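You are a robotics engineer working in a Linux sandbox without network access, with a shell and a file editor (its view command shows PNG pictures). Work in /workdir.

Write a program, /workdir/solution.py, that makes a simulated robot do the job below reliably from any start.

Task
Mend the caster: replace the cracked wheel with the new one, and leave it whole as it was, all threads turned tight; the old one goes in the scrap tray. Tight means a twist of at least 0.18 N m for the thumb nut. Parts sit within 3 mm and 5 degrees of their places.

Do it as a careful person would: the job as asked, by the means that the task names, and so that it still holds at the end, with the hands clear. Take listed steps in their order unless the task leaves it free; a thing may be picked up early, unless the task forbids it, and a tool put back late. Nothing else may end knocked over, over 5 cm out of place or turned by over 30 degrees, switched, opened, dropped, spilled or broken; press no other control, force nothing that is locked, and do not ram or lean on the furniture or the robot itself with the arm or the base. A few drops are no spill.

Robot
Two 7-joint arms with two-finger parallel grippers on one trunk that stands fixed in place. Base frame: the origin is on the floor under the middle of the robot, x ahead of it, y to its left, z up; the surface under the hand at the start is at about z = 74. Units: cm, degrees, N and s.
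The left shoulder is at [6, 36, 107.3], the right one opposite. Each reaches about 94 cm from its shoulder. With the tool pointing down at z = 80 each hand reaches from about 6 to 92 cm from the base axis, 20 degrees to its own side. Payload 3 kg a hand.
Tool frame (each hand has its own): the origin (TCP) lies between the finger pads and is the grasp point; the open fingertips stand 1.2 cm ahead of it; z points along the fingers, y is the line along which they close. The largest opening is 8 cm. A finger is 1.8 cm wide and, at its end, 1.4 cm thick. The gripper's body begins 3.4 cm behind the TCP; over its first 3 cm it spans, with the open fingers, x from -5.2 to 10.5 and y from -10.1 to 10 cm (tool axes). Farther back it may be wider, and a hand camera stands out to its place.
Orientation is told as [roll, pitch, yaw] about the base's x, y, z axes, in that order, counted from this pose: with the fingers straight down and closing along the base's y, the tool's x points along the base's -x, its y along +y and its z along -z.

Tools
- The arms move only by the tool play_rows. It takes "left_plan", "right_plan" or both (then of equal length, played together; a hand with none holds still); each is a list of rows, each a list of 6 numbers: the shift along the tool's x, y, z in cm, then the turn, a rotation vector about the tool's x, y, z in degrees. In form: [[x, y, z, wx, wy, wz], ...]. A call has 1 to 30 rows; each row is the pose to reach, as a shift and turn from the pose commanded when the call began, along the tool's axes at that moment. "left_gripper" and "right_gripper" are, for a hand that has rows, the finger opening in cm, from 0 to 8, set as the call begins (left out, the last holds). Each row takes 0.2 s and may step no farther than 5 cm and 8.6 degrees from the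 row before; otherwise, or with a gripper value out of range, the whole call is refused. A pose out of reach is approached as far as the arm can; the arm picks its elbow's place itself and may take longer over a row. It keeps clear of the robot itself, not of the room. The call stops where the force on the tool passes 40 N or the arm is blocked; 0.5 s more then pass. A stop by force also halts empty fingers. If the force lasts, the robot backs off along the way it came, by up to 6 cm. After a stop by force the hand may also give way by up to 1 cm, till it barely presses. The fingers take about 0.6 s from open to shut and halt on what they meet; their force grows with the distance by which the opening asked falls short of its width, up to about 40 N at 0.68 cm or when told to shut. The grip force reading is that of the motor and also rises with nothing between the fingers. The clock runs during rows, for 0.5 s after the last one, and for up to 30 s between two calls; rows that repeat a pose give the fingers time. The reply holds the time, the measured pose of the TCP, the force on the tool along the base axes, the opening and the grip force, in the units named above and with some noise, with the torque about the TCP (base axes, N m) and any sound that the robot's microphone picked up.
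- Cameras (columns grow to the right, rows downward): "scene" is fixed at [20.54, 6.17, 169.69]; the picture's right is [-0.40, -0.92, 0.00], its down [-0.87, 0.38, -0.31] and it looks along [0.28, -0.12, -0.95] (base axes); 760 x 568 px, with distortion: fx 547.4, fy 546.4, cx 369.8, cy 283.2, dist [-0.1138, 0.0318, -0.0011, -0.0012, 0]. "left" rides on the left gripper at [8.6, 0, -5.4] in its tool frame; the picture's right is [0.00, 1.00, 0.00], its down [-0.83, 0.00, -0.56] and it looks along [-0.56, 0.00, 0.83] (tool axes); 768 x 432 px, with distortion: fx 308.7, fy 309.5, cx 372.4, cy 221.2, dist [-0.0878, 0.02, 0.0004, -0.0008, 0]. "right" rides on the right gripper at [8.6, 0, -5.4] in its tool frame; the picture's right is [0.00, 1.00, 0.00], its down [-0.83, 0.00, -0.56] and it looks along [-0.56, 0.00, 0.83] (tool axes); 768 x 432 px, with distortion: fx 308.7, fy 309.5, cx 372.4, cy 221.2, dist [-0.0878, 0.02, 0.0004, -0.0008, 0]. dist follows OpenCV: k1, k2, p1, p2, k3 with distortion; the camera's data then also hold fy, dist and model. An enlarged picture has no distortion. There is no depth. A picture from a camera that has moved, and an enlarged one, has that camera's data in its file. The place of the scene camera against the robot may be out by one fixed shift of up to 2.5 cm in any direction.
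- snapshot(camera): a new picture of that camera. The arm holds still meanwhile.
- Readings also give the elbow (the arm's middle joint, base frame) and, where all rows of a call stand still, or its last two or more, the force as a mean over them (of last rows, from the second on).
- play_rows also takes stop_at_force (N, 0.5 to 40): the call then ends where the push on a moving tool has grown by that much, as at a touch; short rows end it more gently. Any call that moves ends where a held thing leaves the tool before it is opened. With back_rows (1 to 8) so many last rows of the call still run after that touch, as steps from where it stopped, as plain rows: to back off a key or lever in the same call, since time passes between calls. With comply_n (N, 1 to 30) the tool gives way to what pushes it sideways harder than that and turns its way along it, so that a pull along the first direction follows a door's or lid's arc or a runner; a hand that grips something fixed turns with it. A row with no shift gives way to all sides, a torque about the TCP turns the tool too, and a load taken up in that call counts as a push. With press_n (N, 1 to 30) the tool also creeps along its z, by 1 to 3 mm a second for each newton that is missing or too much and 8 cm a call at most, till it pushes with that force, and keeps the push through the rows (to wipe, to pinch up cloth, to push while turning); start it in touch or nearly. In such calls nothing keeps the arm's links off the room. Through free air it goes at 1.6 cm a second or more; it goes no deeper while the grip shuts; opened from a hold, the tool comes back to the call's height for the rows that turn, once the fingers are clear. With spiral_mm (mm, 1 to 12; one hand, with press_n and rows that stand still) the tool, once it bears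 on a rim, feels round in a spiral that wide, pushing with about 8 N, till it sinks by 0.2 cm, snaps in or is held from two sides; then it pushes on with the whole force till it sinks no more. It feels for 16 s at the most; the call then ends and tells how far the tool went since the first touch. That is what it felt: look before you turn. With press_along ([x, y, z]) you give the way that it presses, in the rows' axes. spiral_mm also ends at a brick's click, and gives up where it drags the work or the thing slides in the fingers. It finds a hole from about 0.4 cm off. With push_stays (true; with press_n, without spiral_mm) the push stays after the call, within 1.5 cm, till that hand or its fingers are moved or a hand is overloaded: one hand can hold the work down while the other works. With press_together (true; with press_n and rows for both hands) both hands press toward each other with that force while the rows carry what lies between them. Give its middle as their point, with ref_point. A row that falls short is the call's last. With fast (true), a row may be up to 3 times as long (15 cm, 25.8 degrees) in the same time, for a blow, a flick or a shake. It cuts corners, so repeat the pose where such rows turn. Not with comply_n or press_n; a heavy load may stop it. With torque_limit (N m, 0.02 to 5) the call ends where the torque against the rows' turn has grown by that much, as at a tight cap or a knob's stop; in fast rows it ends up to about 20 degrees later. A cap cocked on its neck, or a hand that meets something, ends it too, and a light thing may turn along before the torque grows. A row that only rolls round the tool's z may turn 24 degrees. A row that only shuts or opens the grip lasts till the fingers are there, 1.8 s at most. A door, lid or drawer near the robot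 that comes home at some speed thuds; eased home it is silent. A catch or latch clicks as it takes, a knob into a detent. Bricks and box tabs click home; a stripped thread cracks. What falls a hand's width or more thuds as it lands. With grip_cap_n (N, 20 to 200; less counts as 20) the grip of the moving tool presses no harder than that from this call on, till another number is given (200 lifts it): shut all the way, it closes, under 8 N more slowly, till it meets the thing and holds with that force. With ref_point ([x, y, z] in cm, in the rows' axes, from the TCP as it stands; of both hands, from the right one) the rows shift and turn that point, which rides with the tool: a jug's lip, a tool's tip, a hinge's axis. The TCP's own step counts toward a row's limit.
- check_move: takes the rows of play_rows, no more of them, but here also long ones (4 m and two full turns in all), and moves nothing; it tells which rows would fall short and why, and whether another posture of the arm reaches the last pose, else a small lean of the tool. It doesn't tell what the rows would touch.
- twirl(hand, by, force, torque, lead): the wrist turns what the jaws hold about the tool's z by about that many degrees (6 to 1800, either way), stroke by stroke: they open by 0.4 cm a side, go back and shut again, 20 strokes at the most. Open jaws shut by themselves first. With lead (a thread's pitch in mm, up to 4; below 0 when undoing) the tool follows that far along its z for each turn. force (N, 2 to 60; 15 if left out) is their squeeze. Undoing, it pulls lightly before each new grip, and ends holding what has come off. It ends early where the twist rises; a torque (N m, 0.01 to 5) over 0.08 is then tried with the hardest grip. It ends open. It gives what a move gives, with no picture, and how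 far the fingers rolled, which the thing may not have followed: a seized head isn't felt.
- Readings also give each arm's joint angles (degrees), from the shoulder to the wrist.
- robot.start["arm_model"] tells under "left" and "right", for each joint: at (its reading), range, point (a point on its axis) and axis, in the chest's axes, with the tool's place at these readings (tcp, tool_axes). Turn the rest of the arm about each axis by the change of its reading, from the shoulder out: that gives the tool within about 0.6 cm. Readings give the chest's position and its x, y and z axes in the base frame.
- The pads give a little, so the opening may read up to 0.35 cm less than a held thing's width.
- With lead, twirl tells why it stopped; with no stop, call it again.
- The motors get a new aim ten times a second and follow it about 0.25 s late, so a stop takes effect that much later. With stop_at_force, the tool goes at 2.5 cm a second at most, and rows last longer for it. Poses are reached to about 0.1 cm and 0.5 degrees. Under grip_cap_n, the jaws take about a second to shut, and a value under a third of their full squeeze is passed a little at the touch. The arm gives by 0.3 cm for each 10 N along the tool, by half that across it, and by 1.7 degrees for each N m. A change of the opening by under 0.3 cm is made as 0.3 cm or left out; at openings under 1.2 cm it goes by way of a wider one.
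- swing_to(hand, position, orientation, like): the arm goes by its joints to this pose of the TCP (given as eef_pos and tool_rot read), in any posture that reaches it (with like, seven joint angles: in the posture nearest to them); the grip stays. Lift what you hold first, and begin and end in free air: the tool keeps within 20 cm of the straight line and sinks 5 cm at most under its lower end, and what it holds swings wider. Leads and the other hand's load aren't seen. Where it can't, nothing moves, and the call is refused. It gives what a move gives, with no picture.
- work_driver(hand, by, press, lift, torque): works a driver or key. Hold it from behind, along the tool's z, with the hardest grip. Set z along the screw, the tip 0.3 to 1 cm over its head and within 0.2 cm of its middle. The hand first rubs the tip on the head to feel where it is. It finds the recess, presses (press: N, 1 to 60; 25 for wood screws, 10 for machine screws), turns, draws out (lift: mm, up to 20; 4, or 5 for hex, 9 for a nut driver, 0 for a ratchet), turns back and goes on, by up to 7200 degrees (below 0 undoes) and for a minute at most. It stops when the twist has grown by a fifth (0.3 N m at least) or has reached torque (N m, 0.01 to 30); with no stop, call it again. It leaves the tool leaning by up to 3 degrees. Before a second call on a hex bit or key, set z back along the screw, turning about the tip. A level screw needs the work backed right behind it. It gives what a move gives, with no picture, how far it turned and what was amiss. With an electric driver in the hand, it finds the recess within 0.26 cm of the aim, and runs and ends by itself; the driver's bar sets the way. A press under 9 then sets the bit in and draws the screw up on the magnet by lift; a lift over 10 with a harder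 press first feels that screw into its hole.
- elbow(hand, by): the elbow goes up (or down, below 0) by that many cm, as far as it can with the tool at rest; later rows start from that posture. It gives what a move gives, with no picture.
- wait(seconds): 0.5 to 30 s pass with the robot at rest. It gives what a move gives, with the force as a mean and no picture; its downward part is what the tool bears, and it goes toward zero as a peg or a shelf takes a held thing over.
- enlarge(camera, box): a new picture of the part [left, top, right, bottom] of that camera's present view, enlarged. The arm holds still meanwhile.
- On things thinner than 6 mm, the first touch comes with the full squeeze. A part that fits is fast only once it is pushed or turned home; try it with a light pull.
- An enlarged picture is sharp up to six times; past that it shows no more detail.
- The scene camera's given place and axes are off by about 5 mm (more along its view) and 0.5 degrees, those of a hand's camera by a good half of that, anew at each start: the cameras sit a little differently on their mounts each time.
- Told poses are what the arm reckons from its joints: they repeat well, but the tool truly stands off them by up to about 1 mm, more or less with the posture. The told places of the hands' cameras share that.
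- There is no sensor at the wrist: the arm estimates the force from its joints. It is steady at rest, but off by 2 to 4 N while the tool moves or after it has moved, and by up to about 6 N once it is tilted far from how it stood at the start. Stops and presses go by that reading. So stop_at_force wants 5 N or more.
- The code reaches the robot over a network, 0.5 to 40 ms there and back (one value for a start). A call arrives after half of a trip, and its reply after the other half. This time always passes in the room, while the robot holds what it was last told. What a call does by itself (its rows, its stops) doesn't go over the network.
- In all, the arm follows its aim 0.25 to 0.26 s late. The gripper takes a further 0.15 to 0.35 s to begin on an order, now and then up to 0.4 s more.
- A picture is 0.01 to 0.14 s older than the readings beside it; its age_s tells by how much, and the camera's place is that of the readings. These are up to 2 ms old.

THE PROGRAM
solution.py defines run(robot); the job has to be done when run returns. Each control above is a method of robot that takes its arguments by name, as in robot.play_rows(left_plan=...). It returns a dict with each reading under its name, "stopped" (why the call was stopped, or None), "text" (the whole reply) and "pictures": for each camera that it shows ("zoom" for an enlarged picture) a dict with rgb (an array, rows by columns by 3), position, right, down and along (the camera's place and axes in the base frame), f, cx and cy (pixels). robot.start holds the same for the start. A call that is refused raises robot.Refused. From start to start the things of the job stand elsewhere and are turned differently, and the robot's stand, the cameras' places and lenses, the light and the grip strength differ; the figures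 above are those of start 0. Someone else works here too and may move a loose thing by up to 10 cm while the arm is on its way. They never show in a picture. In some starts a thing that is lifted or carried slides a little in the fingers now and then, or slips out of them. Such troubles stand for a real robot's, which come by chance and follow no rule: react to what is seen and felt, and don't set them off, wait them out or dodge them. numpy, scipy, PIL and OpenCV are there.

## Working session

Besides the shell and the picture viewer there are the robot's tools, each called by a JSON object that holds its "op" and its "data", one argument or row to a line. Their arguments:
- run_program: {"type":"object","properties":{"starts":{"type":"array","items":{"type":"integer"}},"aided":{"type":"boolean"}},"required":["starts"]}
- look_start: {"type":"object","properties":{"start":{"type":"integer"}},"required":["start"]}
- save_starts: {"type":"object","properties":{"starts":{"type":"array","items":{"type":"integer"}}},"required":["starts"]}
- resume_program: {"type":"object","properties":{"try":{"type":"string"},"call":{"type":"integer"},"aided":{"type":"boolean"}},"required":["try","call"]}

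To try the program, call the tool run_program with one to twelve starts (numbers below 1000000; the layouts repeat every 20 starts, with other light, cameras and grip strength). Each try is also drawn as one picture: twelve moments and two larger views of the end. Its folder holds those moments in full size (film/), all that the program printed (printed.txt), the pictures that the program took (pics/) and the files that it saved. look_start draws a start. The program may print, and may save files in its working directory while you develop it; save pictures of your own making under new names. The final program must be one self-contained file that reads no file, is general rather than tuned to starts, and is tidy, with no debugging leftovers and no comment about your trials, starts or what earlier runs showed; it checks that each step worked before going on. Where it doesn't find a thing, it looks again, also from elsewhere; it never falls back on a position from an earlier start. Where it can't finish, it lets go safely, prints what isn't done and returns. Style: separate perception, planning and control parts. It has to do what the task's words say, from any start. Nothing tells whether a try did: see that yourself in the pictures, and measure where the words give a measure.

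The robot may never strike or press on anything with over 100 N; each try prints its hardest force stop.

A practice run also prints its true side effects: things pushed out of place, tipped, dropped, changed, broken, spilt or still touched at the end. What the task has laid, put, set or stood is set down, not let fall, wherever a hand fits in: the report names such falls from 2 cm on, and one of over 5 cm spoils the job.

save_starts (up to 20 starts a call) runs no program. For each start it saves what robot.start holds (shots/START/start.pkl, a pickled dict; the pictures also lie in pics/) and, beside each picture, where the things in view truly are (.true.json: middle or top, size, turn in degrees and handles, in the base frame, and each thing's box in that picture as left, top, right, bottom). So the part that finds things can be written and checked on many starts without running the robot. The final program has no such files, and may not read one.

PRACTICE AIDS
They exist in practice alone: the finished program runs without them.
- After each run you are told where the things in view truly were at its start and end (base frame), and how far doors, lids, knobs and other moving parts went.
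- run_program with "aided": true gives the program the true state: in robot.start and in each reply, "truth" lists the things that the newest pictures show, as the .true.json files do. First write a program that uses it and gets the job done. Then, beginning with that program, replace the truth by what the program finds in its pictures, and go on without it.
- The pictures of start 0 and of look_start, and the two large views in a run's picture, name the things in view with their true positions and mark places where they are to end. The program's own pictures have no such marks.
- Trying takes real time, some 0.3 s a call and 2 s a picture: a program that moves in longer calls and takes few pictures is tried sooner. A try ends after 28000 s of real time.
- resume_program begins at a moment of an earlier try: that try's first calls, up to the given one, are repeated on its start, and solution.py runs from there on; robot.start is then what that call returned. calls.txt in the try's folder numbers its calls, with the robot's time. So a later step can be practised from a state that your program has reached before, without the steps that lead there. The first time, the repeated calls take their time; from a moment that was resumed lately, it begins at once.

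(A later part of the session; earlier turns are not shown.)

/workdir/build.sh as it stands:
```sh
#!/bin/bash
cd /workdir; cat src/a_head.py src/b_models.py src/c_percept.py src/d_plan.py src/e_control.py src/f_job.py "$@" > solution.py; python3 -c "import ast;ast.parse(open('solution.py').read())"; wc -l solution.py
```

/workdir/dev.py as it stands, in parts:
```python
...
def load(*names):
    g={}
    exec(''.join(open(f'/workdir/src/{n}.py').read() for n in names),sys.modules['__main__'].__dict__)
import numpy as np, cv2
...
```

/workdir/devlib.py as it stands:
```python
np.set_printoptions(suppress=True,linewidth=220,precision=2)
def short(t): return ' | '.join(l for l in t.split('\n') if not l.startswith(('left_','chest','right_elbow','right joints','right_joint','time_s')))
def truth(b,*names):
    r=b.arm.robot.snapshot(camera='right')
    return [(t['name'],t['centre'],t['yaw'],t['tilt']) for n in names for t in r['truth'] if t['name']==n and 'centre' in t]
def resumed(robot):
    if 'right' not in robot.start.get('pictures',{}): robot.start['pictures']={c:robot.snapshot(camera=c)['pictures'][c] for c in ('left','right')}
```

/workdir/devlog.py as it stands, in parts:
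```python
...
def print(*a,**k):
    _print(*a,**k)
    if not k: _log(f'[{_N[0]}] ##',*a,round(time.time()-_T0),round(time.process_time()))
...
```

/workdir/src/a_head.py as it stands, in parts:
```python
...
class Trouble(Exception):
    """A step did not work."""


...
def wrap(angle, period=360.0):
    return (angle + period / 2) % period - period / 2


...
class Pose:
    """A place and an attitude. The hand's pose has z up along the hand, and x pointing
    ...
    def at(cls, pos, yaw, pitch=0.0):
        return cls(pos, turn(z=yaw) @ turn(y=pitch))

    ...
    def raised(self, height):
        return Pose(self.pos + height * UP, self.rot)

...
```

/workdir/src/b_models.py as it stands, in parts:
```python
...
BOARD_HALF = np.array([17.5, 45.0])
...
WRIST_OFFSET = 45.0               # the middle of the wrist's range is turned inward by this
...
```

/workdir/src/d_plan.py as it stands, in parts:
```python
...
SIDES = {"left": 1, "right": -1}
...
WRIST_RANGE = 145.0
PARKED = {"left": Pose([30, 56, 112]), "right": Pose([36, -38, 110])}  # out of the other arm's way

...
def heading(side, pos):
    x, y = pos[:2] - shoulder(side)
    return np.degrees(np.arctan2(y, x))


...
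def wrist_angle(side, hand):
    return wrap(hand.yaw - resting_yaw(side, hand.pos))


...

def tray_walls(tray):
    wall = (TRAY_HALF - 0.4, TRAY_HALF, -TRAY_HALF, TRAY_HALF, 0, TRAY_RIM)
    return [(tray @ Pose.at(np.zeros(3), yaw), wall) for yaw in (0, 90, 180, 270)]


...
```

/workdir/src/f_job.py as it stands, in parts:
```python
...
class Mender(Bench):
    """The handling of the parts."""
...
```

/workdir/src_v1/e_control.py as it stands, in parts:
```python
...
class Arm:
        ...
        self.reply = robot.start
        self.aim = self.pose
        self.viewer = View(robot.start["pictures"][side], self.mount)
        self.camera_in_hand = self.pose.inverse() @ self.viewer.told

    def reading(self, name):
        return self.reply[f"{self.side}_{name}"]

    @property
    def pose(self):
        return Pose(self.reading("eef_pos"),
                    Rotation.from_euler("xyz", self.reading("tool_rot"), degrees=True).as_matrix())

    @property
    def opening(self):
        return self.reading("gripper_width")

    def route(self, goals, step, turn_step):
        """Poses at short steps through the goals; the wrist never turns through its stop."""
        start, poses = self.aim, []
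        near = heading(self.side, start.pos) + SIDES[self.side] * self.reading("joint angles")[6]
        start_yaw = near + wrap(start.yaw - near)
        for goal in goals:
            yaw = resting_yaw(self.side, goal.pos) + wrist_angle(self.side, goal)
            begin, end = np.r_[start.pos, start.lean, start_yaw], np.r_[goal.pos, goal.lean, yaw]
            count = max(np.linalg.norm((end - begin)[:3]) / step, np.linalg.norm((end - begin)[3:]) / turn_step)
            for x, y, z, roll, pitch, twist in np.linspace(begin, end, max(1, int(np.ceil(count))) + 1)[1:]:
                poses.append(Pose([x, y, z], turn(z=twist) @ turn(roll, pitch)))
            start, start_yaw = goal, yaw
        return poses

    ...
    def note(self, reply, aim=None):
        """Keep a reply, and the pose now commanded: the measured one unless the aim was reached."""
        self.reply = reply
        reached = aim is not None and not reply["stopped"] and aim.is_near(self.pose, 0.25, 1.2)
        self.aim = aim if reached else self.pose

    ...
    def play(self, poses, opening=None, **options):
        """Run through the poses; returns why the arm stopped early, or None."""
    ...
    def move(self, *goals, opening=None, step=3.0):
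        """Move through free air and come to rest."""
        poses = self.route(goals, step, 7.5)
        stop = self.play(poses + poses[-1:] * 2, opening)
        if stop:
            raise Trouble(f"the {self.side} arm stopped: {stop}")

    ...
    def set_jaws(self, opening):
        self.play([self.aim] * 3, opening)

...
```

View /workdir/runs/021_start59/film.png

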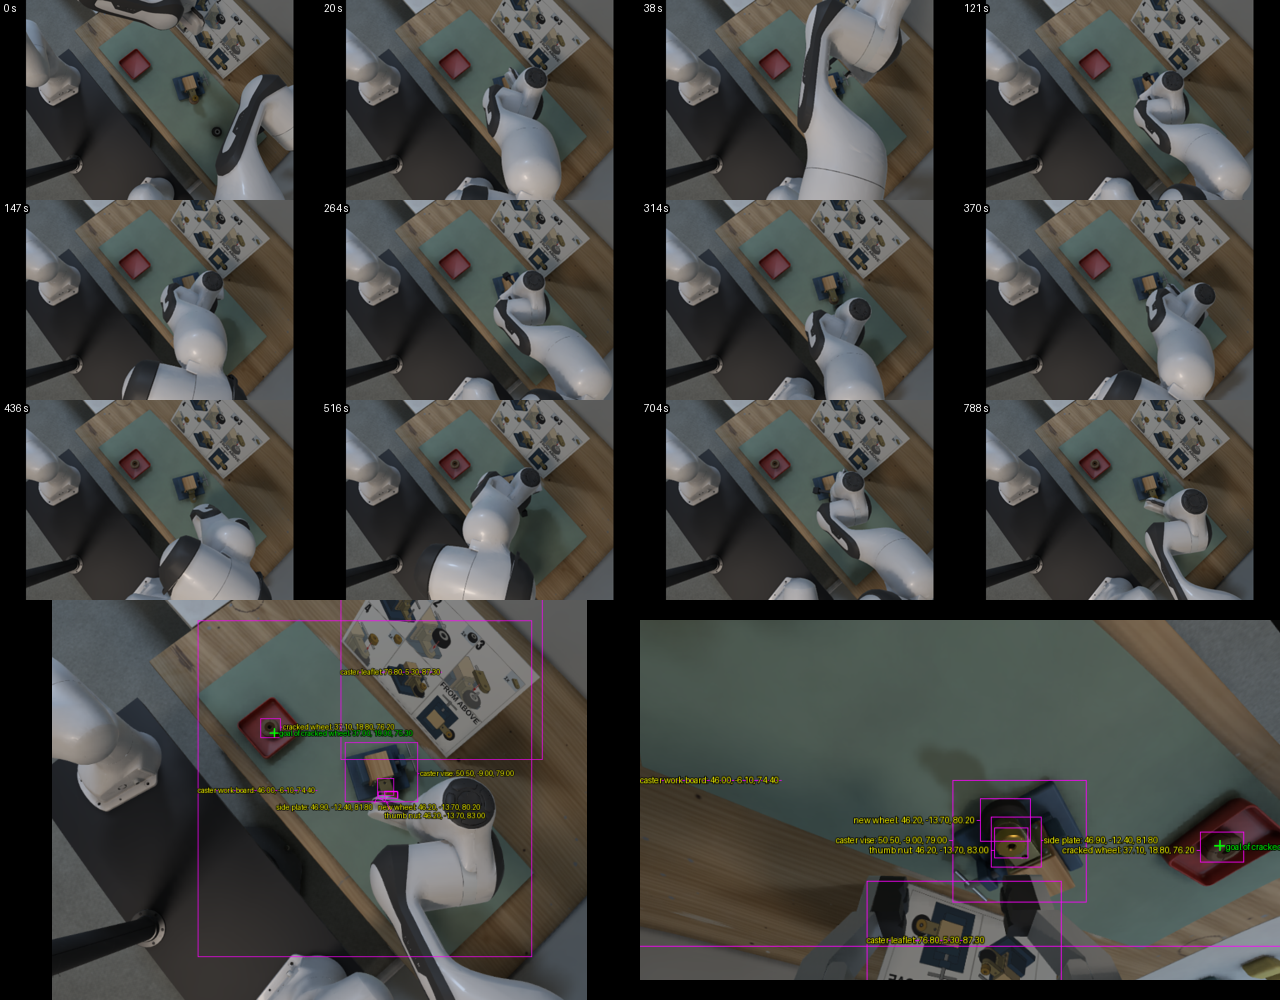

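```bash
cd /workdir && sed -n '/Done: fit the side plate/,$p' runs/021_start44/log.txt | grep -v -E "plan_carry|find_|> locate|> bring" | cut -c1-210 | sed 's/    */ /g' | head -70
```

```text
[171] ## Done: fit the side plate. 785 20
[175] looks_like V39 thumb nut Fit(P([ 52.59 -27.01  74.96] y52.5 t0.0) s0.76) -> True [-0.48  0.22  1.21]
[175] > pick thumb nut P([ 52.59 -27.01  74.96] y52.5 t0.0)
[179] sink_to right P([ 52.59 -27.01  76.41] y37.5 t0.0) 9.00 -> True | at P([ 52.64 -26.99  76.37] y37.7 t0.4) F[-0.1, -1.5, -1.4] w4.6 g0.0 None  
[180] set_jaws right 0 -> None | at P([ 52.63 -26.99  76.38] y37.7 t0.4) F[-0.3, -1.1, -1.3] w2.58 g41.3 None  
[181] !! stopped in row 11 (right hand): the held thing left the tool; the commanded pose is now the measured one [] [52.59, -26.97, 80.55]
[181] lift  -> False | at P([ 52.59 -26.97  80.55] y37.8 t0.2) F[-0.1, 0.1, -1.9] w0.0 g31.5 stopped in row 11 (right hand): the held thing left the tool; the comm  
[181] ## Trouble: the thumb nut did not come up with the hand. 808 20
[182] set_jaws right 3.80 -> None | at P([ 52.59 -26.97  80.52] y37.8 t0.3) F[0.1, 0.8, -2.5] w3.8 g0.1 None  
[185] looks_like V40 thumb nut Fit(P([ 55.56 -18.38  82.02] y-89.2 t0.0) s0.29) -> False [-0.41  0.03  0.53]
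[185] > search thumb nut right
[189] fit_vise V42 [ 58.14 -10.71  75.03] -> Fit(P([ 55.61 -18.07  75.03] y-100.2 t0.0) s0.80) 
[192] looks_like V43 thumb nut Fit(P([ 52.55 -27. 75.  ] y-14.0 t0.0) s0.80) -> True [-0.4 0.22  1.19]
[192] > pick thumb nut P([ 52.55 -27. 75.  ] y-14.0 t0.0)
[196] sink_to right P([ 52.55 -27. 76.45] y61.0 t0.0) 9.00 -> True | at P([ 52.55 -27.01  76.47] y61.0 t0.2) F[0.2, -0.1, -3.0] w4.6 g0.0 None  
[197] set_jaws right 0 -> None | at P([ 52.54 -27.01  76.46] y61.0 t0.2) F[0.2, -0.3, -3.0] w0.0 g28.4 None  
[197] ## Trouble: the jaws missed the thumb nut. 841 22
[198] set_jaws right 3.80 -> None | at P([ 52.54 -27.01  76.46] y61.0 t0.2) F[0.3, -0.3, -3.0] w3.8 g0.1 None  
[203] looks_like V44 thumb nut Fit(P([ 54.28 -25.62  74.78] y11.8 t0.0) s0.07) -> False [-0.21  0.02  0.05]
[206] looks_like V45 thumb nut Fit(P([ 54.26 -25.45  75.17] y-1.9 t0.0) s0.09) -> False [-0.05  0.01  0.1 ]
[206] > search thumb nut right
[210] fit_vise V47 [ 58.15 -10.67  75.03] -> Fit(P([ 55.64 -18.06  75.03] y-100.1 t0.0) s0.82) 
[213] looks_like V48 thumb nut Fit(P([ 47.36 -24.44  74.97] y15.9 t0.0) s0.75) -> True [-0.34  0.22  1.17]
[213] > pick thumb nut P([ 47.36 -24.44  74.97] y15.9 t0.0)
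[217] sink_to right P([ 47.36 -24.44  76.42] y60.9 t0.0) 9.00 -> True | at P([ 47.39 -24.41  76.43] y60.8 t0.2) F[-0.5, 0.5, -0.6] w4.58 g0.0 None  
[218] set_jaws right 0 -> None | at P([ 47.38 -24.42  76.42] y60.8 t0.1) F[-0.9, 0.4, -0.6] w2.62 g40.7 None  
[220] lift  -> True | at P([ 47.38 -24.47  85.74] y60.8 t0.1) F[-1.0, 1.5, -2.0] w2.6 g40.8 None  
[221] fit_held V49 thumb nut P([ 47.38 -24.47  85.74] y60.8 t0.1) P([-0.03  0.01 -1.46] y-44.9 t0.2) -> Fit(P([ 47.33 -24.44  84.34] y15.7 t0.9) s0.82) 
[221] see_held  -> P([ 47.33 -24.44  84.34] y15.7 t0.9) in hand P([ 0.01  0.05 -1.4 ] y-45.1 t0.8)
[221] > fit_on 
[223] fit_caster V50 P([ 55.64 -18.06  75.03] y-100.1 t0.0) [new wheel, side plate] -> Fit(P([ 55.56 -18.19  75.03] y-100.1 t0.0) s0.77) 
[224] fit_held V51 thumb nut P([ 61.08 -20.66  85.63] y-24.8 t0.1) P([ 0.01  0.05 -1.4 ] y-45.1 t0.8) -> Fit(P([ 61.06 -20.65  84.2 ] y-74.0 t0.7) s0.88) 
[224] see_held  -> P([ 61.06 -20.65  84.2 ] y-74.0 t0.7) in hand P([-0.03  0. -1.43] y-49.2 t0.7)
[226] sink_to right P([ 55.56 -18.15  83.96] y79.9 t0.7) 8.00 -> False | at P([ 55.62 -18.15  84.36] y80.1 t0.7) F[-1.4, -0.8, -1.3] w2.58 g40.8 stopped in row 11 (right hand): the force on the tool changed
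[227] fit_held V52 thumb nut P([ 55.62 -18.15  84.36] y80.1 t0.7) P([-0.03  0. -1.43] y-49.2 t0.7) -> Fit(P([ 55.58 -18.08  82.94] y29.0 t0.4) s0.88) 
[227] see_held  -> P([ 55.58 -18.08  82.94] y29.0 t0.4) in hand P([ 0.07  0.06 -1.42] y-51.1 t1.0)
[228] twirl right 1800 -> None | at P([ 55.6  -18.17  84.12] y-121.1 t0.5) F[-0.3, 0.2, -1.2] w4.05 g0.2 None 1100.0 
[240] looks_like V53 thumb nut Fit(P([ 55.58 -18.11  82.61] y-90.7 t0.0) s0.99) -> True [-0.75  0.24  1.25]
[242] looks_like V54 thumb nut Fit(P([ 55.58 -18.11  82.62] y-90.8 t0.0) s0.98) -> True [-0.77  0.24  1.24]
[246] sink_to right P([ 55.58 -18.11  84.07] y74.2 t0.0) 9.00 -> True | at P([ 55.54 -18.15  84.07] y74.7 t0.3) F[-1.9, 1.4, -1.2] w4.65 g0.0 None  
[247] twirl right 1800 -> None | at P([ 55.55 -18.24  83.78] y-111.8 t0.5) F[-0.9, -1.7, -2.3] w4.16 g0.0 None 1098.0 
[251] looks_like V55 thumb nut Fit(P([ 55.53 -18.13  82.29] y-115.0 t0.0) s0.98) -> True [-0.87  0.26  1.28]
[253] looks_like V56 thumb nut Fit(P([ 55.53 -18.13  82.29] y-85.1 t0.0) s0.99) -> True [-0.84  0.25  1.27]
[257] sink_to right P([ 55.53 -18.13  83.74] y79.9 t0.0) 9.00 -> True | at P([ 55.55 -18.1 83.69] y80.0 t0.1) F[0.4, 1.2, -0.1] w4.55 g0.0 None  
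[258] twirl right 1800 -> the twist at the wrist rose to the torque asked for | at P([ 55.53 -18.22  83.72] y-47.9 t0.4) F[-0.1, 0.5, -0.7] w4.14 g0.0 the twist at the wrist rose to the torque asked for 175
[262] looks_like V57 thumb nut Fit(P([ 55.49 -18.18  82.32] y-87.3 t0.0) s0.98) -> True [-0.78  0.24  1.25]
[264] looks_like V58 thumb nut Fit(P([ 55.49 -18.18  82.32] y-87.4 t0.0) s0.98) -> True [-0.79  0.24  1.25]
[268] sink_to right P([ 55.49 -18.18  83.77] y77.6 t0.0) 9.00 -> True | at P([ 55.5  -18.23  83.82] y77.9 t0.2) F[-0.1, 0.4, -0.3] w4.65 g0.0 None  
[269] set_jaws right 0 -> None | at P([ 55.51 -18.25  83.81] y77.9 t0.2) F[2.3, 1.0, 0.2] w2.6 g40.8 None  
[279] turn_on 10 -> [0.25, 0.36, 0.30, 0.31, 0.13, 0.06] [0.25 0.36 0.3  0.31 0.13 0.06 0.01 0.09 0.19 0.16]
[280] set_jaws right 3.80 -> None | at P([ 55.52 -18.22  83.8 ] y62.6 t0.1) F[0.3, 0.0, -2.6] w3.82 g0.0 None  
[284] turn_on 4 -> [0.13, 0.15, 0.21, 0.16] [0.13 0.15 0.21 0.16]
[284] try_twist P([ 55.49 -18.18  82.32] y-87.4 t0.0) -> 0.16 
[285] twirl right 1800 -> the twist at the wrist rose to the torque asked for | at P([ 55.45 -18.26  83.82] y23.0 t0.5) F[-0.2, -0.3, -1.8] w4.05 g0.1 the twist at the wrist rose to the torque asked for 212
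[288] looks_like V59 thumb nut Fit(P([ 55.48 -18.23  82.3 ] y-118.7 t0.0) s0.98) -> True [-0.85  0.25  1.28]
[290] looks_like V60 thumb nut Fit(P([ 55.5  -18.25  82.3 ] y-88.7 t0.0) s0.97) -> True [-0.74  0.25  1.26]
[294] sink_to right P([ 55.5  -18.25  83.75] y76.3 t0.0) 9.00 -> True | at P([ 55.49 -18.27  83.72] y76.6 t0.2) F[0.4, 0.0, -0.7] w4.65 g0.1 None  
[295] set_jaws right 0 -> None | at P([ 55.5  -18.28  83.73] y76.5 t0.2) F[-1.5, -0.7, -0.1] w2.62 g41.2 None  
[305] turn_on 10 -> [0.26, 0.37, 0.32, 0.31, 0.28, 0.23] [ 0.26  0.37  0.32  0.31  0.28  0.23 -0.01  0.02  0.14  0.32]
[306] set_jaws right 3.80 -> None | at P([ 55.5  -18.25  83.75] y61.2 t0.1) F[-0.8, -0.8, -0.2] w3.82 g0.1 None  
[310] turn_on 4 -> [0.19, 0.16, 0.10, 0.10] [0.19 0.16 0.1  0.1 ]
[310] try_twist P([ 55.5  -18.25  82.3 ] y-88.7 t0.0) -> 0.20 
[311] twirl right 1800 -> None | at P([ 55.48 -18.37  83.84] y-127.2 t0.6) F[1.2, 1.7, -0.9] w4.07 g0.0 None 710.0 
[323] looks_like V61 thumb nut Fit(P([ 55.47 -18.25  82.32] y-92.9 t0.0) s0.97) -> True [-0.84  0.25  1.27]
[325] looks_like V62 thumb nut Fit(P([ 55.47 -18.25  82.33] y-92.9 t0.0) s0.97) -> True [-0.82  0.25  1.27]
[329] sink_to right P([ 55.47 -18.25  83.78] y72.1 t0.0) 9.00 -> True | at P([ 55.48 -18.2 83.77] y72.0 t0.4) F[-0.5, 0.2, -0.7] w4.55 g0.1 None  
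[330] twirl right 1800 -> None | at P([ 55.41 -18.36  83.82] y-3.2 t0.7) F[-0.3, -1.0, -0.9] w4.14 g0.0 None 610.0 
[333] looks_like V63 thumb nut Fit(P([ 55.36 -18.33  82.32] y-95.9 t0.0) s0.98) -> True [-0.72  0.24  1.25]
[335] looks_like V64 thumb nut Fit(P([ 55.36 -18.32  82.3 ] y-95.9 t0.0) s0.99) -> True [-0.76  0.24  1.25]
[339] sink_to right P([ 55.36 -18.32  83.75] y69.1 t0.0) 9.00 -> True | at P([ 55.34 -18.34  83.74] y69.1 t0.2) F[-0.5, -1.6, -0.3] w4.65 g0.0 None  
```

```bash
cd /workdir && cat > e10.py <<'EOF'
def run(robot):
    resumed(robot)
    b=Mender(robot); A=b.right
    def ny():
        t=truth(b,'thumb nut','caster vise'); return t[0][2],t[1][2]
    def steps(n,d,l):
        T=[];D=[]
        for k in range(n):
            g=A.aim@Pose.at([0,0,0],d); A.play([g]*3); T.append(A.reading('torque')[2]); D.append(wrap(A.pose.yaw-g.yaw))
        print(l,'T',np.array(T),'defl',np.round(D,1),'nut',ny(),A.opening)
    print(ny(),A.pose.yaw,A.reading('elbow'),A.reading('joint angles'))
    steps(5,-1.5,'free cw'); steps(5,1.5,'free ccw')
    for lim in (0.05,0.1,0.15,0.2):
        for d in (-1,1):
            A.play([A.aim@Pose.at([0,0,0],d*k*4) for k in (1,2,3)],torque_limit=lim); print('free lim',lim,d,str(A.reply['stopped'])[:40],A.pose.yaw)
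    base=A.aim
    def regrip():
        A.set_jaws(3.6); y=ny()[0]+15; y=base.yaw+wrap(y-base.yaw,30); A.move(Pose.at(base.pos,y)); A.set_jaws(0)
    for k in range(6): regrip(); steps(6,1.5,'undo')
    for k in range(9): regrip(); steps(6,-1.5,'do')
EOF
./build.sh devlib.py e10.py
```

```text
1288 solution.py
```

{"op": "resume_program", "data": {
  "try": "021_start44",
  "call": 268,
  "aided": true
}}

```text
start 44: the program ran to its end; ended at 1088 s after 188 calls; force stops 0; side effects: caster nut is still touched; picture: runs/022_start44/film.png
truly, at the start (base frame, cm): caster vise middle [58.7, -12.5, 79.0], turned -100.0 degrees; new wheel middle [72.5, -13.2, 75.8], turned -9.0 degrees; side plate middle [56.1, -16.6, 81.8], turned -100.0 degrees; thumb nut middle [55.8, -18.1, 83.0], turned -100.0 degrees; cracked wheel middle [55.8, -18.1, 80.2], turned -100.0 degrees; scrap tray top [50.6, 12.8, 75.3], turned -90.0 degrees; scrap tray middle [50.6, 12.8, 76.0], turned -90.0 degrees; caster work board middle [59.8, -12.1, 74.4], turned -90.0 degrees
truly, at the end (base frame, cm): caster vise middle [58.5, -12.7, 79.0], turned -101.0 degrees; new wheel middle [55.5, -18.2, 80.2], turned 44.0 degrees; side plate middle [55.7, -16.8, 81.8], turned -101.0 degrees; thumb nut middle [55.5, -18.3, 83.0], turned -110.0 degrees; cracked wheel middle [50.7, 12.5, 76.2], turned -73.0 degrees; scrap tray top [50.6, 12.8, 75.3], turned -90.0 degrees; caster work board middle [59.8, -12.1, 74.4], turned -90.0 degrees; scrap tray middle [50.6, 12.8, 76.0], turned -90.0 degrees; caster leaflet middle [90.3, -10.4, 87.3], turned -93.0 degrees
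(-118.0, -101.0) 77.89982546685327 [23.29, -30.32, 134.4] [17.2, 19.4, 2.4, 132.3, -1.8, 28.1, -56.8]
free cw T [0.09 0.13 0.13 0.18 0.14] defl [ 0.   0.   0.2 -0.2  0. ] nut (-118.0, -101.0) 4.65
free ccw T [0.17 0.07 0.06 0.1  0.03] defl [-0.2 -0.3  0.  -0.1 -0.1] nut (-118.0, -101.0) 4.65
free lim 0.05 -1 stopped in row 3 (right hand): the torqu 73.79982546685328
free lim 0.05 1 stopped in row 2 (right hand): the torqu 76.39982546685329
free lim 0.1 -1 None 64.49982546685327
free lim 0.1 1 None 76.59982546685326
free lim 0.15 -1 None 64.29982546685328
free lim 0.15 1 None 76.4
free lim 0.2 -1 None 64.49982546685327
free lim 0.2 1 None 76.5
undo T [0.05 0.01 0.08 0.2  0.05 0.04] defl [-0.4 -0.3 -0.4 -0.2 -0.2 -0.2] nut (-116.0, -101.0) 2.6
undo T [-0.03 -0.05  0.   -0.05  0.04  0.05] defl [-0.3 -0.5 -0.2 -0.4 -0.1 -0.2] nut (-114.0, -101.0) 2.6
undo T [0.04 0.18 0.13 0.21 0.24 0.18] defl [-0.2 -0.3 -0.2 -0.3 -0.3 -0. ] nut (-106.0, -101.0) 2.6
undo T [0.15 0.16 0.1  0.11 0.14 0.09] defl [-0.1 -0.  -0.   0.1  0.1 -0.2] nut (-97.0, -101.0) 2.6
undo T [0.1  0.12 0.24 0.18 0.12 0.14] defl [-0.3 -0.1 -0.1  0.2 -0.1 -0. ] nut (-88.0, -101.0) 2.6
undo T [0.2  0.17 0.11 0.1  0.1  0.04] defl [ 0.  -0.2  0.1  0.1 -0.1  0. ] nut (-79.0, -101.0) 2.6
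do T [0.11 0.12 0.03 0.14 0.1  0.1 ] defl [ 0.3  0.   0.   0.2 -0.1  0.1] nut (-88.0, -101.0) 2.6
do T [0.11 0.05 0.13 0.13 0.17 0.13] defl [0.  0.1 0.1 0.2 0.2 0.1] nut (-97.0, -101.0) 2.6
do T [0.21 0.16 0.2  0.21 0.21 0.27] defl [0.1 0.2 0.1 0.2 0.2 0.4] nut (-106.0, -101.0) 2.6
do T [0.18 0.23 0.18 0.17 0.1  0.1 ] defl [0.1 0.2 0.3 0.1 0.1 0.1] nut (-108.0, -101.0) 2.58
do T [0.25 0.22 0.18 0.17 0.17 0.12] defl [ 0.2  0.3  0.1  0.2  0.2 -0.1] nut (-108.0, -101.0) 2.55
do T [0.18 0.13 0.14 0.17 0.15 0.01] defl [0.1 0.2 0.3 0.2 0.2 0.1] nut (-109.0, -101.0) 2.55
do T [0.22 0.21 0.21 0.21 0.13 0.15] defl [ 0.3  0.2  0.3  0.1  0.1 -0.1] nut (-109.0, -101.0) 2.55
do T [0.31 0.26 0.3  0.3  0.27 0.23] defl [ 0.2  0.4  0.3  0.2  0.  -0.1] nut (-110.0, -101.0) 2.55
do T [0.28 0.24 0.28 0.16 0.13 0.08] defl [ 0.2  0.3  0.1 -0.1 -0.1  0.1] nut (-110.0, -101.0) 2.55
```

```bash
cd /workdir && cat runs/022_start44/printed.txt | cut -c1-200
```

```text
(-118.0, -101.0) 77.89982546685327 [23.29, -30.32, 134.4] [17.2, 19.4, 2.4, 132.3, -1.8, 28.1, -56.8]
free cw T [0.09 0.13 0.13 0.18 0.14] defl [ 0.   0.   0.2 -0.2  0. ] nut (-118.0, -101.0) 4.65
free ccw T [0.17 0.07 0.06 0.1  0.03] defl [-0.2 -0.3  0.  -0.1 -0.1] nut (-118.0, -101.0) 4.65
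free lim 0.05 -1 stopped in row 3 (right hand): the torqu 73.79982546685328
free lim 0.05 1 stopped in row 2 (right hand): the torqu 76.39982546685329
free lim 0.1 -1 None 64.49982546685327
free lim 0.1 1 None 76.59982546685326
free lim 0.15 -1 None 64.29982546685328
free lim 0.15 1 None 76.4
free lim 0.2 -1 None 64.49982546685327
free lim 0.2 1 None 76.5
undo T [0.05 0.01 0.08 0.2  0.05 0.04] defl [-0.4 -0.3 -0.4 -0.2 -0.2 -0.2] nut (-116.0, -101.0) 2.6
undo T [-0.03 -0.05  0.   -0.05  0.04  0.05] defl [-0.3 -0.5 -0.2 -0.4 -0.1 -0.2] nut (-114.0, -101.0) 2.6
undo T [0.04 0.18 0.13 0.21 0.24 0.18] defl [-0.2 -0.3 -0.2 -0.3 -0.3 -0. ] nut (-106.0, -101.0) 2.6
undo T [0.15 0.16 0.1  0.11 0.14 0.09] defl [-0.1 -0.  -0.   0.1  0.1 -0.2] nut (-97.0, -101.0) 2.6
undo T [0.1  0.12 0.24 0.18 0.12 0.14] defl [-0.3 -0.1 -0.1  0.2 -0.1 -0. ] nut (-88.0, -101.0) 2.6
undo T [0.2  0.17 0.11 0.1  0.1  0.04] defl [ 0.  -0.2  0.1  0.1 -0.1  0. ] nut (-79.0, -101.0) 2.6
do T [0.11 0.12 0.03 0.14 0.1  0.1 ] defl [ 0.3  0.   0.   0.2 -0.1  0.1] nut (-88.0, -101.0) 2.6
do T [0.11 0.05 0.13 0.13 0.17 0.13] defl [0.  0.1 0.1 0.2 0.2 0.1] nut (-97.0, -101.0) 2.6
do T [0.21 0.16 0.2  0.21 0.21 0.27] defl [0.1 0.2 0.1 0.2 0.2 0.4] nut (-106.0, -101.0) 2.6
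do T [0.18 0.23 0.18 0.17 0.1  0.1 ] defl [0.1 0.2 0.3 0.1 0.1 0.1] nut (-108.0, -101.0) 2.58
do T [0.25 0.22 0.18 0.17 0.17 0.12] defl [ 0.2  0.3  0.1  0.2  0.2 -0.1] nut (-108.0, -101.0) 2.55
do T [0.18 0.13 0.14 0.17 0.15 0.01] defl [0.1 0.2 0.3 0.2 0.2 0.1] nut (-109.0, -101.0) 2.55
do T [0.22 0.21 0.21 0.21 0.13 0.15] defl [ 0.3  0.2  0.3  0.1  0.1 -0.1] nut (-109.0, -101.0) 2.55
do T [0.31 0.26 0.3  0.3  0.27 0.23] defl [ 0.2  0.4  0.3  0.2  0.  -0.1] nut (-110.0, -101.0) 2.55
do T [0.28 0.24 0.28 0.16 0.13 0.08] defl [ 0.2  0.3  0.1 -0.1 -0.1  0.1] nut (-110.0, -101.0) 2.55
```

```bash
cd /workdir && cat > e10.py <<'EOF'
def run(robot):
    resumed(robot)
    b=Mender(robot); A=b.right
    def ny():
        t=truth(b,'thumb nut','caster vise'); return t[0][2],t[1][2]
    base=A.aim
    def regrip():
        A.set_jaws(3.6); y=ny()[0]+15; y=base.yaw+wrap(y-base.yaw,30); A.move(Pose.at(base.pos,y)); A.set_jaws(0)
    def stroke(d,n,lim):
        regrip(); y0=A.pose.yaw; t0=A.reply['time_s']
        o={'torque_limit':lim} if lim else {}
        A.play([A.aim@Pose.at([0,0,0],d*k) for k in range(1,n+1)],**o)
        print(d,n,lim,'STOP' if A.reply['stopped'] else 'none',round(A.pose.yaw-y0,1),A.reading('torque')[2],ny(),round(A.reply['time_s']-t0,1),'heard' in A.reply['text'])
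    for d in (2,6):
        stroke(6,5,0); stroke(6,5,0)
        for lim in (0.1,0.1,0.15,0.2,0.2,0.25,0.25,0.3,0.3,0.35,0.4): stroke(-d,36//d,lim)
    for lim in (0.3,0.4,0.5): stroke(-20,3,lim)
EOF
./build.sh devlib.py e10.py
```

```text
1285 solution.py
```

{"op": "resume_program", "data": {
  "try": "021_start44",
  "call": 268,
  "aided": true
}}

```text
start 44: the program ran to its end; ended at 1085 s after 176 calls; force stops 0; side effects: caster nut is still touched; picture: runs/023_start44/film.png
truly, at the start (base frame, cm): caster vise middle [58.7, -12.5, 79.0], turned -100.0 degrees; new wheel middle [72.5, -13.2, 75.8], turned -9.0 degrees; side plate middle [56.1, -16.6, 81.8], turned -100.0 degrees; thumb nut middle [55.8, -18.1, 83.0], turned -100.0 degrees; cracked wheel middle [55.8, -18.1, 80.2], turned -100.0 degrees; scrap tray top [50.6, 12.8, 75.3], turned -90.0 degrees; scrap tray middle [50.6, 12.8, 76.0], turned -90.0 degrees; caster work board middle [59.8, -12.1, 74.4], turned -90.0 degrees
truly, at the end (base frame, cm): caster vise middle [58.5, -12.7, 79.0], turned -101.0 degrees; new wheel middle [55.5, -18.2, 80.2], turned 44.0 degrees; side plate middle [55.7, -16.9, 81.8], turned -101.0 degrees; thumb nut middle [55.4, -18.3, 83.0], turned -127.0 degrees; cracked wheel middle [50.7, 12.5, 76.2], turned -73.0 degrees; scrap tray top [50.6, 12.8, 75.3], turned -90.0 degrees; caster work board middle [59.8, -12.1, 74.4], turned -90.0 degrees; scrap tray middle [50.6, 12.8, 76.0], turned -90.0 degrees; caster leaflet middle [90.3, -10.4, 87.3], turned -93.0 degrees
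6 5 0 none 29.8 -0.12 (-110.0, -101.0) 1.6 False
6 5 0 none 30.1 0.15 (-79.0, -101.0) 1.5 False
-2 18 0.1 STOP -10.4 0.11 (-90.0, -101.0) 1.9 False
-2 18 0.1 STOP -14.4 0.01 (-104.0, -101.0) 2.8 False
-2 18 0.15 STOP -2.4 -0.12 (-105.0, -101.0) 1.0 False
-2 18 0.2 STOP -1.6 0.01 (-105.0, -101.0) 1.0 False
-2 18 0.2 STOP -5.8 0.0 (-106.0, -101.0) 1.7 False
-2 18 0.25 STOP -2.3 0.11 (-106.0, -101.0) 1.1 False
-2 18 0.25 STOP -21.8 0.01 (-113.0, -101.0) 3.9 False
-2 18 0.3 STOP -18.4 0.05 (-115.0, -101.0) 3.1 False
-2 18 0.3 STOP -16.5 -0.13 (-116.0, -101.0) 2.9 False
-2 18 0.35 STOP -21.2 0.1 (-120.0, -101.0) 3.8 False
-2 18 0.4 none -35.2 0.51 (-125.0, -101.0) 5.7 False
6 5 0 none 29.4 -0.08 (-118.0, -101.0) 1.6 False
6 5 0 none 29.6 0.04 (-109.0, -101.0) 1.5 False
-6 6 0.1 STOP -0.6 0.09 (-107.0, -101.0) 0.8 False
-6 6 0.1 STOP -0.6 0.11 (-105.0, -101.0) 0.8 False
-6 6 0.15 STOP -0.4 0.15 (-101.0, -101.0) 0.8 False
-6 6 0.2 STOP -10.7 0.13 (-113.0, -101.0) 1.2 False
-6 6 0.2 STOP -15.0 -0.03 (-113.0, -101.0) 1.5 False
-6 6 0.25 STOP -14.9 0.08 (-112.0, -101.0) 1.6 False
-6 6 0.25 STOP -15.1 0.04 (-112.0, -101.0) 1.5 False
-6 6 0.3 STOP -20.7 -0.04 (-118.0, -101.0) 1.5 False
-6 6 0.3 STOP -16.6 -0.13 (-120.0, -101.0) 1.3 False
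-6 6 0.35 STOP -17.1 0.0 (-120.0, -101.0) 1.8 False
-6 6 0.4 STOP -17.4 0.0 (-122.0, -101.0) 1.4 False
-20 3 0.3 STOP -22.5 0.35 (-127.0, -101.0) 1.0 False
-20 3 0.4 STOP -20.5 0.25 (-127.0, -102.0) 1.0 False
-20 3 0.5 none -59.5 0.35 (-127.0, -101.0) 1.1 False
```

```bash
cd /workdir && tail -42 runs/021_start59/calls.txt | tr '\n' ';'; cat > e10.py <<'EOF'
def run(robot):
    resumed(robot)
    b=Mender(robot); A=b.right
    def st(l): print(l,A.pose.pos,round(A.pose.yaw),A.reading('elbow'),A.reading('joint angles'),A.reply['stopped'],A.reply['time_s'])
    st('start')
    print(robot.start['arm_model']['right'] if 'arm_model' in robot.start else '')
    A.move(A.aim.raised(3)); st('up')
    for by in (3,3,10,10):
        A.note(robot.elbow(hand='right',by=by)); st(f'elbow {by}'); print(short(A.reply['text'])[-200:])
    p=A.aim.pos
    for y in (120,170,-170,120,60,0,-40,0,60): A.move(Pose.at(p,y)); st('yaw')
EOF
./build.sh devlib.py e10.py
```

```text
199 635.1 s play_rows;200 635.8 s play_rows;201 639.2 s play_rows;202 704.0 s twirl;203 706.1 s play_rows;204 710.6 s play_rows;205 711.4 s play_rows;206 711.4 s enlarge;207 712.9 s play_rows;208 713.0 s enlarge;209 713.5 s check_move;210 715.8 s play_rows;211 716.8 s play_rows;212 720.1 s play_rows;213 748.0 s twirl;214 750.0 s play_rows;215 752.3 s play_rows;216 752.3 s enlarge;217 753.9 s play_rows;218 754.0 s enlarge;219 754.4 s check_move;220 756.8 s play_rows;221 757.7 s play_rows;222 761.1 s play_rows;223 762.6 s play_rows;224 764.0 s play_rows;225 765.3 s play_rows;226 766.6 s play_rows;227 768.0 s play_rows;228 769.3 s play_rows;229 770.6 s play_rows;230 772.0 s play_rows;231 773.3 s play_rows;232 774.7 s play_rows;233 776.0 s play_rows;234 777.5 s play_rows;235 778.9 s play_rows;236 780.2 s play_rows;237 781.5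 s play_rows;238 782.9 s play_rows;239 785.0 s play_rows;240 787.8 s play_rows;1279 solution.py
```

{"op": "resume_program", "data": {
  "try": "021_start59",
  "call": 238
}}

```text
start 59: the program ran to its end; ended at 810 s after 16 calls; force stops 0; side effects: none; picture: runs/024_start59/film.png
truly, at the start (base frame, cm): caster vise middle [50.6, -8.9, 79.0], turned -114.0 degrees; new wheel middle [45.4, -32.4, 75.8], turned -17.0 degrees; side plate middle [47.0, -12.3, 81.8], turned -114.0 degrees; thumb nut middle [46.4, -13.6, 83.0], turned -114.0 degrees; cracked wheel middle [46.4, -13.6, 80.2], turned -114.0 degrees; scrap tray top [37.0, 19.0, 75.3], turned -90.0 degrees; caster leaflet middle [76.8, 5.3, 87.3], turned -92.0 degrees; scrap tray middle [37.0, 19.0, 76.0], turned -90.0 degrees; caster work board middle [46.0, -6.1, 74.4], turned -90.0 degrees
truly, at the end (base frame, cm): caster vise middle [50.5, -9.0, 79.0], turned -115.0 degrees; new wheel middle [46.2, -13.7, 80.2], turned -7.0 degrees; side plate middle [46.9, -12.4, 81.8], turned -115.0 degrees; thumb nut middle [46.2, -13.7, 83.0], turned -163.0 degrees; cracked wheel middle [37.1, 18.8, 76.2], turned -79.0 degrees; scrap tray top [37.0, 19.0, 75.3], turned -90.0 degrees; caster work board middle [46.0, -6.1, 74.4], turned -90.0 degrees; caster leaflet middle [76.8, 5.3, 87.3], turned -92.0 degrees; scrap tray middle [37.0, 19.0, 76.0], turned -90.0 degrees
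-32.18, 3.54], 'tool_axes': [[-1.0, -0.0015, 0.0014], [-0.0015, 1.0, -0.0003], [-0.0014, -0.0003, -1.0]]}
up [ 46.31 -13.63  86.77] 44 [25.38, -48.12, 130.7] [127.4, -39.1, -102.8, 140.5, -57.8, 46.6, 24.6] None 784.1
elbow 3 [ 46.28 -13.63  86.76] 44 [23.99, -44.9, 133.1] [130.3, -31.5, -106.0, 141.5, -50.1, 40.9, 19.9] None 785.1
right_eef_pos: [46.28, -13.63, 86.76] | right_tool_rot: [0.1, 0.1, 44.0] | right_force: [-0.5, 0.1, -1.1] | right_torque: [-0.14, 0.17, 0.17] | right_gripper_width: 3.83 | right_grip_force: 0.1
elbow 3 [ 46.27 -13.61  86.76] 44 [21.49, -39.61, 135.81] [138.7, -20.3, -113.7, 143.2, -35.0, 33.5, 9.8] None 786.2
right_eef_pos: [46.27, -13.61, 86.76] | right_tool_rot: [0.1, 0.1, 44.0] | right_force: [-1.2, 0.6, -1.6] | right_torque: [-0.13, -0.1, 0.04] | right_gripper_width: 3.83 | right_grip_force: 0.0
elbow 10 [ 46.27 -13.62  86.76] 44 [18.61, -33.9, 137.29] [162.8, -10.3, -135.8, 144.8, -14.9, 28.7, -4.4] None 787.6
 0.0, 44.0] | right_force: [-1.3, -0.2, -0.4] | right_torque: [0.05, 0.01, -0.05] | right_gripper_width: 3.83 | right_grip_force: 0.1 | right hand out of reach, approached as far as the arm can: row 1
elbow 10 [ 46.28 -13.63  86.75] 44 [18.7, -33.9, 137.3] [162.8, -10.3, -135.7, 144.8, -15.0, 28.7, -4.3] None 788.4
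 0.1, 44.0] | right_force: [-1.1, -0.4, -0.5] | right_torque: [0.07, 0.03, -0.05] | right_gripper_width: 3.83 | right_grip_force: 0.2 | right hand out of reach, approached as far as the arm can: row 1
yaw [ 46.31 -13.6   86.79] 120 [22.01, -40.69, 135.41] [136.3, -22.4, -111.5, 142.9, -38.7, 34.7, -63.4] None 791.6
yaw [ 46.27 -13.64  86.75] 170 [23.92, -44.91, 133.09] [130.2, -31.3, -106.0, 141.7, -50.5, 40.4, -105.9] None 793.9
yaw [ 46.29 -13.64  86.77] -170 [24.7, -46.69, 131.9] [128.4, -35.4, -104.1, 141.2, -54.8, 43.4, -123.1] None 795.5
yaw [ 46.3  -13.65  86.75] 120 [22.09, -40.91, 135.29] [136.1, -22.7, -111.5, 142.8, -39.1, 34.9, -63.5] None 798.4
yaw [ 46.33 -13.66  86.76] 60 [20.6, -37.6, 136.51] [144.1, -16.4, -118.6, 143.8, -28.3, 31.3, -11.1] None 800.9
yaw [ 46.3  -13.62  86.74] 0 [20.2, -36.9, 136.73] [146.6, -15.1, -120.9, 144.2, -26.3, 30.4, 47.8] None 803.5
yaw [ 46.31 -13.66  86.75] -40 [20.11, -36.8, 136.7] [146.6, -15.0, -121.0, 144.2, -25.8, 30.4, 87.3] None 805.6
yaw [ 46.34 -13.66  86.75] 0 [21.42, -39.28, 135.9] [139.4, -19.6, -114.4, 143.3, -34.0, 33.0, 53.0] None 807.8
yaw [ 46.33 -13.66  86.77] 60 [23.6, -44.2, 133.62] [131.1, -29.7, -106.9, 141.8, -48.2, 39.4, 2.6] None 810.3
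```

```bash
cd /workdir && cat runs/024_start59/printed.txt | cut -c1-260
```

```text
start [ 46.28 -13.65  83.76] 44 [27.11, -47.61, 129.39] [132.5, -40.9, -109.5, 139.7, -62.4, 44.2, 27.3] None 782.9
{'at': [-0.22, -13.52, 4.49, 127.94, 1.14, 65.62, 3.58], 'range': [[-164.0, 164.0], [-99.0, 99.0], [-164.0, 164.0], [6.0, 174.0], [-164.0, 164.0], [-33.0, 179.0], [-209.0, 119.0]], 'point': [[6.0, -36.0, 0.0], [6.0, -36.0, 0.0], [-1.39, -35.97, 30.72], [6.61, 
up [ 46.31 -13.63  86.77] 44 [25.38, -48.12, 130.7] [127.4, -39.1, -102.8, 140.5, -57.8, 46.6, 24.6] None 784.1
elbow 3 [ 46.28 -13.63  86.76] 44 [23.99, -44.9, 133.1] [130.3, -31.5, -106.0, 141.5, -50.1, 40.9, 19.9] None 785.1
right_eef_pos: [46.28, -13.63, 86.76] | right_tool_rot: [0.1, 0.1, 44.0] | right_force: [-0.5, 0.1, -1.1] | right_torque: [-0.14, 0.17, 0.17] | right_gripper_width: 3.83 | right_grip_force: 0.1
elbow 3 [ 46.27 -13.61  86.76] 44 [21.49, -39.61, 135.81] [138.7, -20.3, -113.7, 143.2, -35.0, 33.5, 9.8] None 786.2
right_eef_pos: [46.27, -13.61, 86.76] | right_tool_rot: [0.1, 0.1, 44.0] | right_force: [-1.2, 0.6, -1.6] | right_torque: [-0.13, -0.1, 0.04] | right_gripper_width: 3.83 | right_grip_force: 0.0
elbow 10 [ 46.27 -13.62  86.76] 44 [18.61, -33.9, 137.29] [162.8, -10.3, -135.8, 144.8, -14.9, 28.7, -4.4] None 787.6
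 0.0, 44.0] | right_force: [-1.3, -0.2, -0.4] | right_torque: [0.05, 0.01, -0.05] | right_gripper_width: 3.83 | right_grip_force: 0.1 | right hand out of reach, approached as far as the arm can: row 1
elbow 10 [ 46.28 -13.63  86.75] 44 [18.7, -33.9, 137.3] [162.8, -10.3, -135.7, 144.8, -15.0, 28.7, -4.3] None 788.4
 0.1, 44.0] | right_force: [-1.1, -0.4, -0.5] | right_torque: [0.07, 0.03, -0.05] | right_gripper_width: 3.83 | right_grip_force: 0.2 | right hand out of reach, approached as far as the arm can: row 1
yaw [ 46.31 -13.6   86.79] 120 [22.01, -40.69, 135.41] [136.3, -22.4, -111.5, 142.9, -38.7, 34.7, -63.4] None 791.6
yaw [ 46.27 -13.64  86.75] 170 [23.92, -44.91, 133.09] [130.2, -31.3, -106.0, 141.7, -50.5, 40.4, -105.9] None 793.9
yaw [ 46.29 -13.64  86.77] -170 [24.7, -46.69, 131.9] [128.4, -35.4, -104.1, 141.2, -54.8, 43.4, -123.1] None 795.5
yaw [ 46.3  -13.65  86.75] 120 [22.09, -40.91, 135.29] [136.1, -22.7, -111.5, 142.8, -39.1, 34.9, -63.5] None 798.4
yaw [ 46.33 -13.66  86.76] 60 [20.6, -37.6, 136.51] [144.1, -16.4, -118.6, 143.8, -28.3, 31.3, -11.1] None 800.9
yaw [ 46.3  -13.62  86.74] 0 [20.2, -36.9, 136.73] [146.6, -15.1, -120.9, 144.2, -26.3, 30.4, 47.8] None 803.5
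yaw [ 46.31 -13.66  86.75] -40 [20.11, -36.8, 136.7] [146.6, -15.0, -121.0, 144.2, -25.8, 30.4, 87.3] None 805.6
yaw [ 46.34 -13.66  86.75] 0 [21.42, -39.28, 135.9] [139.4, -19.6, -114.4, 143.3, -34.0, 33.0, 53.0] None 807.8
yaw [ 46.33 -13.66  86.77] 60 [23.6, -44.2, 133.62] [131.1, -29.7, -106.9, 141.8, -48.2, 39.4, 2.6] None 810.3
```

```bash
cd /workdir && cat > ed.py <<'EOF'
H,M,P,D,C,J=[f'/workdir/src/{n}.py' for n in 'a_head b_models c_percept d_plan e_control f_job'.split()]
def sub(fn,a,b):
    s=open(fn).read(); assert s.count(a)==1,(fn,a,s.count(a)); open(fn,'w').write(s.replace(a,b))
def between(fn,a,b,new):
    s=open(fn).read(); i=s.index(a); j=s.index(b,i); open(fn,'w').write(s[:i]+new+s[j:])
EOF
python3 - <<'EOF'
import pickle
for s in range(20):
    st=pickle.load(open(f'/workdir/shots/{s}/start.pkl','rb')); print(s,st['right_eef_pos'],st['left_eef_pos'],st['right_joint angles'][:3]) if s%2==0 else None
from ed import *
sub(H,'''    """A step did not work."""
''','''    """A try did not work; another one may."""


class Stuck(Exception):
    """The job cannot go on."""
''')
sub(D,'"right": Pose([36, -38, 110])','"right": Pose([34, -29, 112])')
sub(D,'''def tray_walls(''','''def wall_space(board):
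    """The bench ends at a wall, a hand's length to the right of the board."""
    return board.pose, (-60, 60, -100, -BOARD_HALF[1] - 12, -10, 100)


def tray_walls(''')
sub(C,'''    def route(self''','''    @property
    def is_twisted(self):
        """Whether the upper arm has rolled so far that the elbow may swing out."""
        return abs(self.reading("joint angles")[2]) > 40

    def untwist(self):
        """Keep the hand's pose, with the elbow back over the line from the shoulder to the hand."""
        like = list(self.reading("joint angles"))
        like[0], like[2], like[4] = float(heading(self.side, self.aim.pos)), 0.0, 0.0
        like[6] = float(-SIDES[self.side] * 0 - wrist_angle(self.side, self.aim) - WRIST_OFFSET * -SIDES[self.side])
        self.note(self.robot.swing_to(hand=self.side, position=self.reading("eef_pos"),
                                      orientation=self.reading("tool_rot"), like=like))

    def route(self''')
EOF
grep -n "near = " -A3 src/e_control.py; grep -n "joint angles" start0/*.txt 2>/dev/null | head -3
```

```text
0 [48.54, -22.88, 106.89] [57.57, 20.4, 105.05] [8.6, -17.6, 8.1]
2 [58.95, -26.71, 107.99] [56.31, 28.07, 106.29] [5.4, -2.1, 4.4]
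4 [44.43, -32.63, 106.55] [66.45, 14.23, 108.25] [-0.1, -28.4, 4.7]
6 [59.41, -23.74, 103.33] [51.39, 12.5, 102.92] [8.0, 2.3, 4.9]
8 [50.36, -44.99, 110.93] [52.15, 2.46, 101.77] [-11.7, -18.1, 0.2]
10 [46.36, -31.1, 111.66] [54.36, 11.44, 110.07] [2.0, -26.8, 4.4]
12 [64.55, -19.18, 104.02] [55.29, 30.89, 104.17] [12.0, 12.0, 4.3]
14 [58.48, -23.14, 101.74] [52.32, 18.54, 106.84] [8.9, 2.1, 4.9]
16 [50.9, -13.31, 109.5] [60.48, 26.42, 104.86] [20.9, -8.7, 5.6]
18 [59.85, -33.16, 109.74] [64.49, 19.37, 109.65] [1.7, -2.5, 1.3]
47:        near = heading(self.side, start.pos) + SIDES[self.side] * self.reading("joint angles")[6]
48-        start_yaw = near + wrap(start.yaw - near)
49-        for goal in goals:
50-            yaw = resting_yaw(self.side, goal.pos) + wrist_angle(self.side, goal)
```

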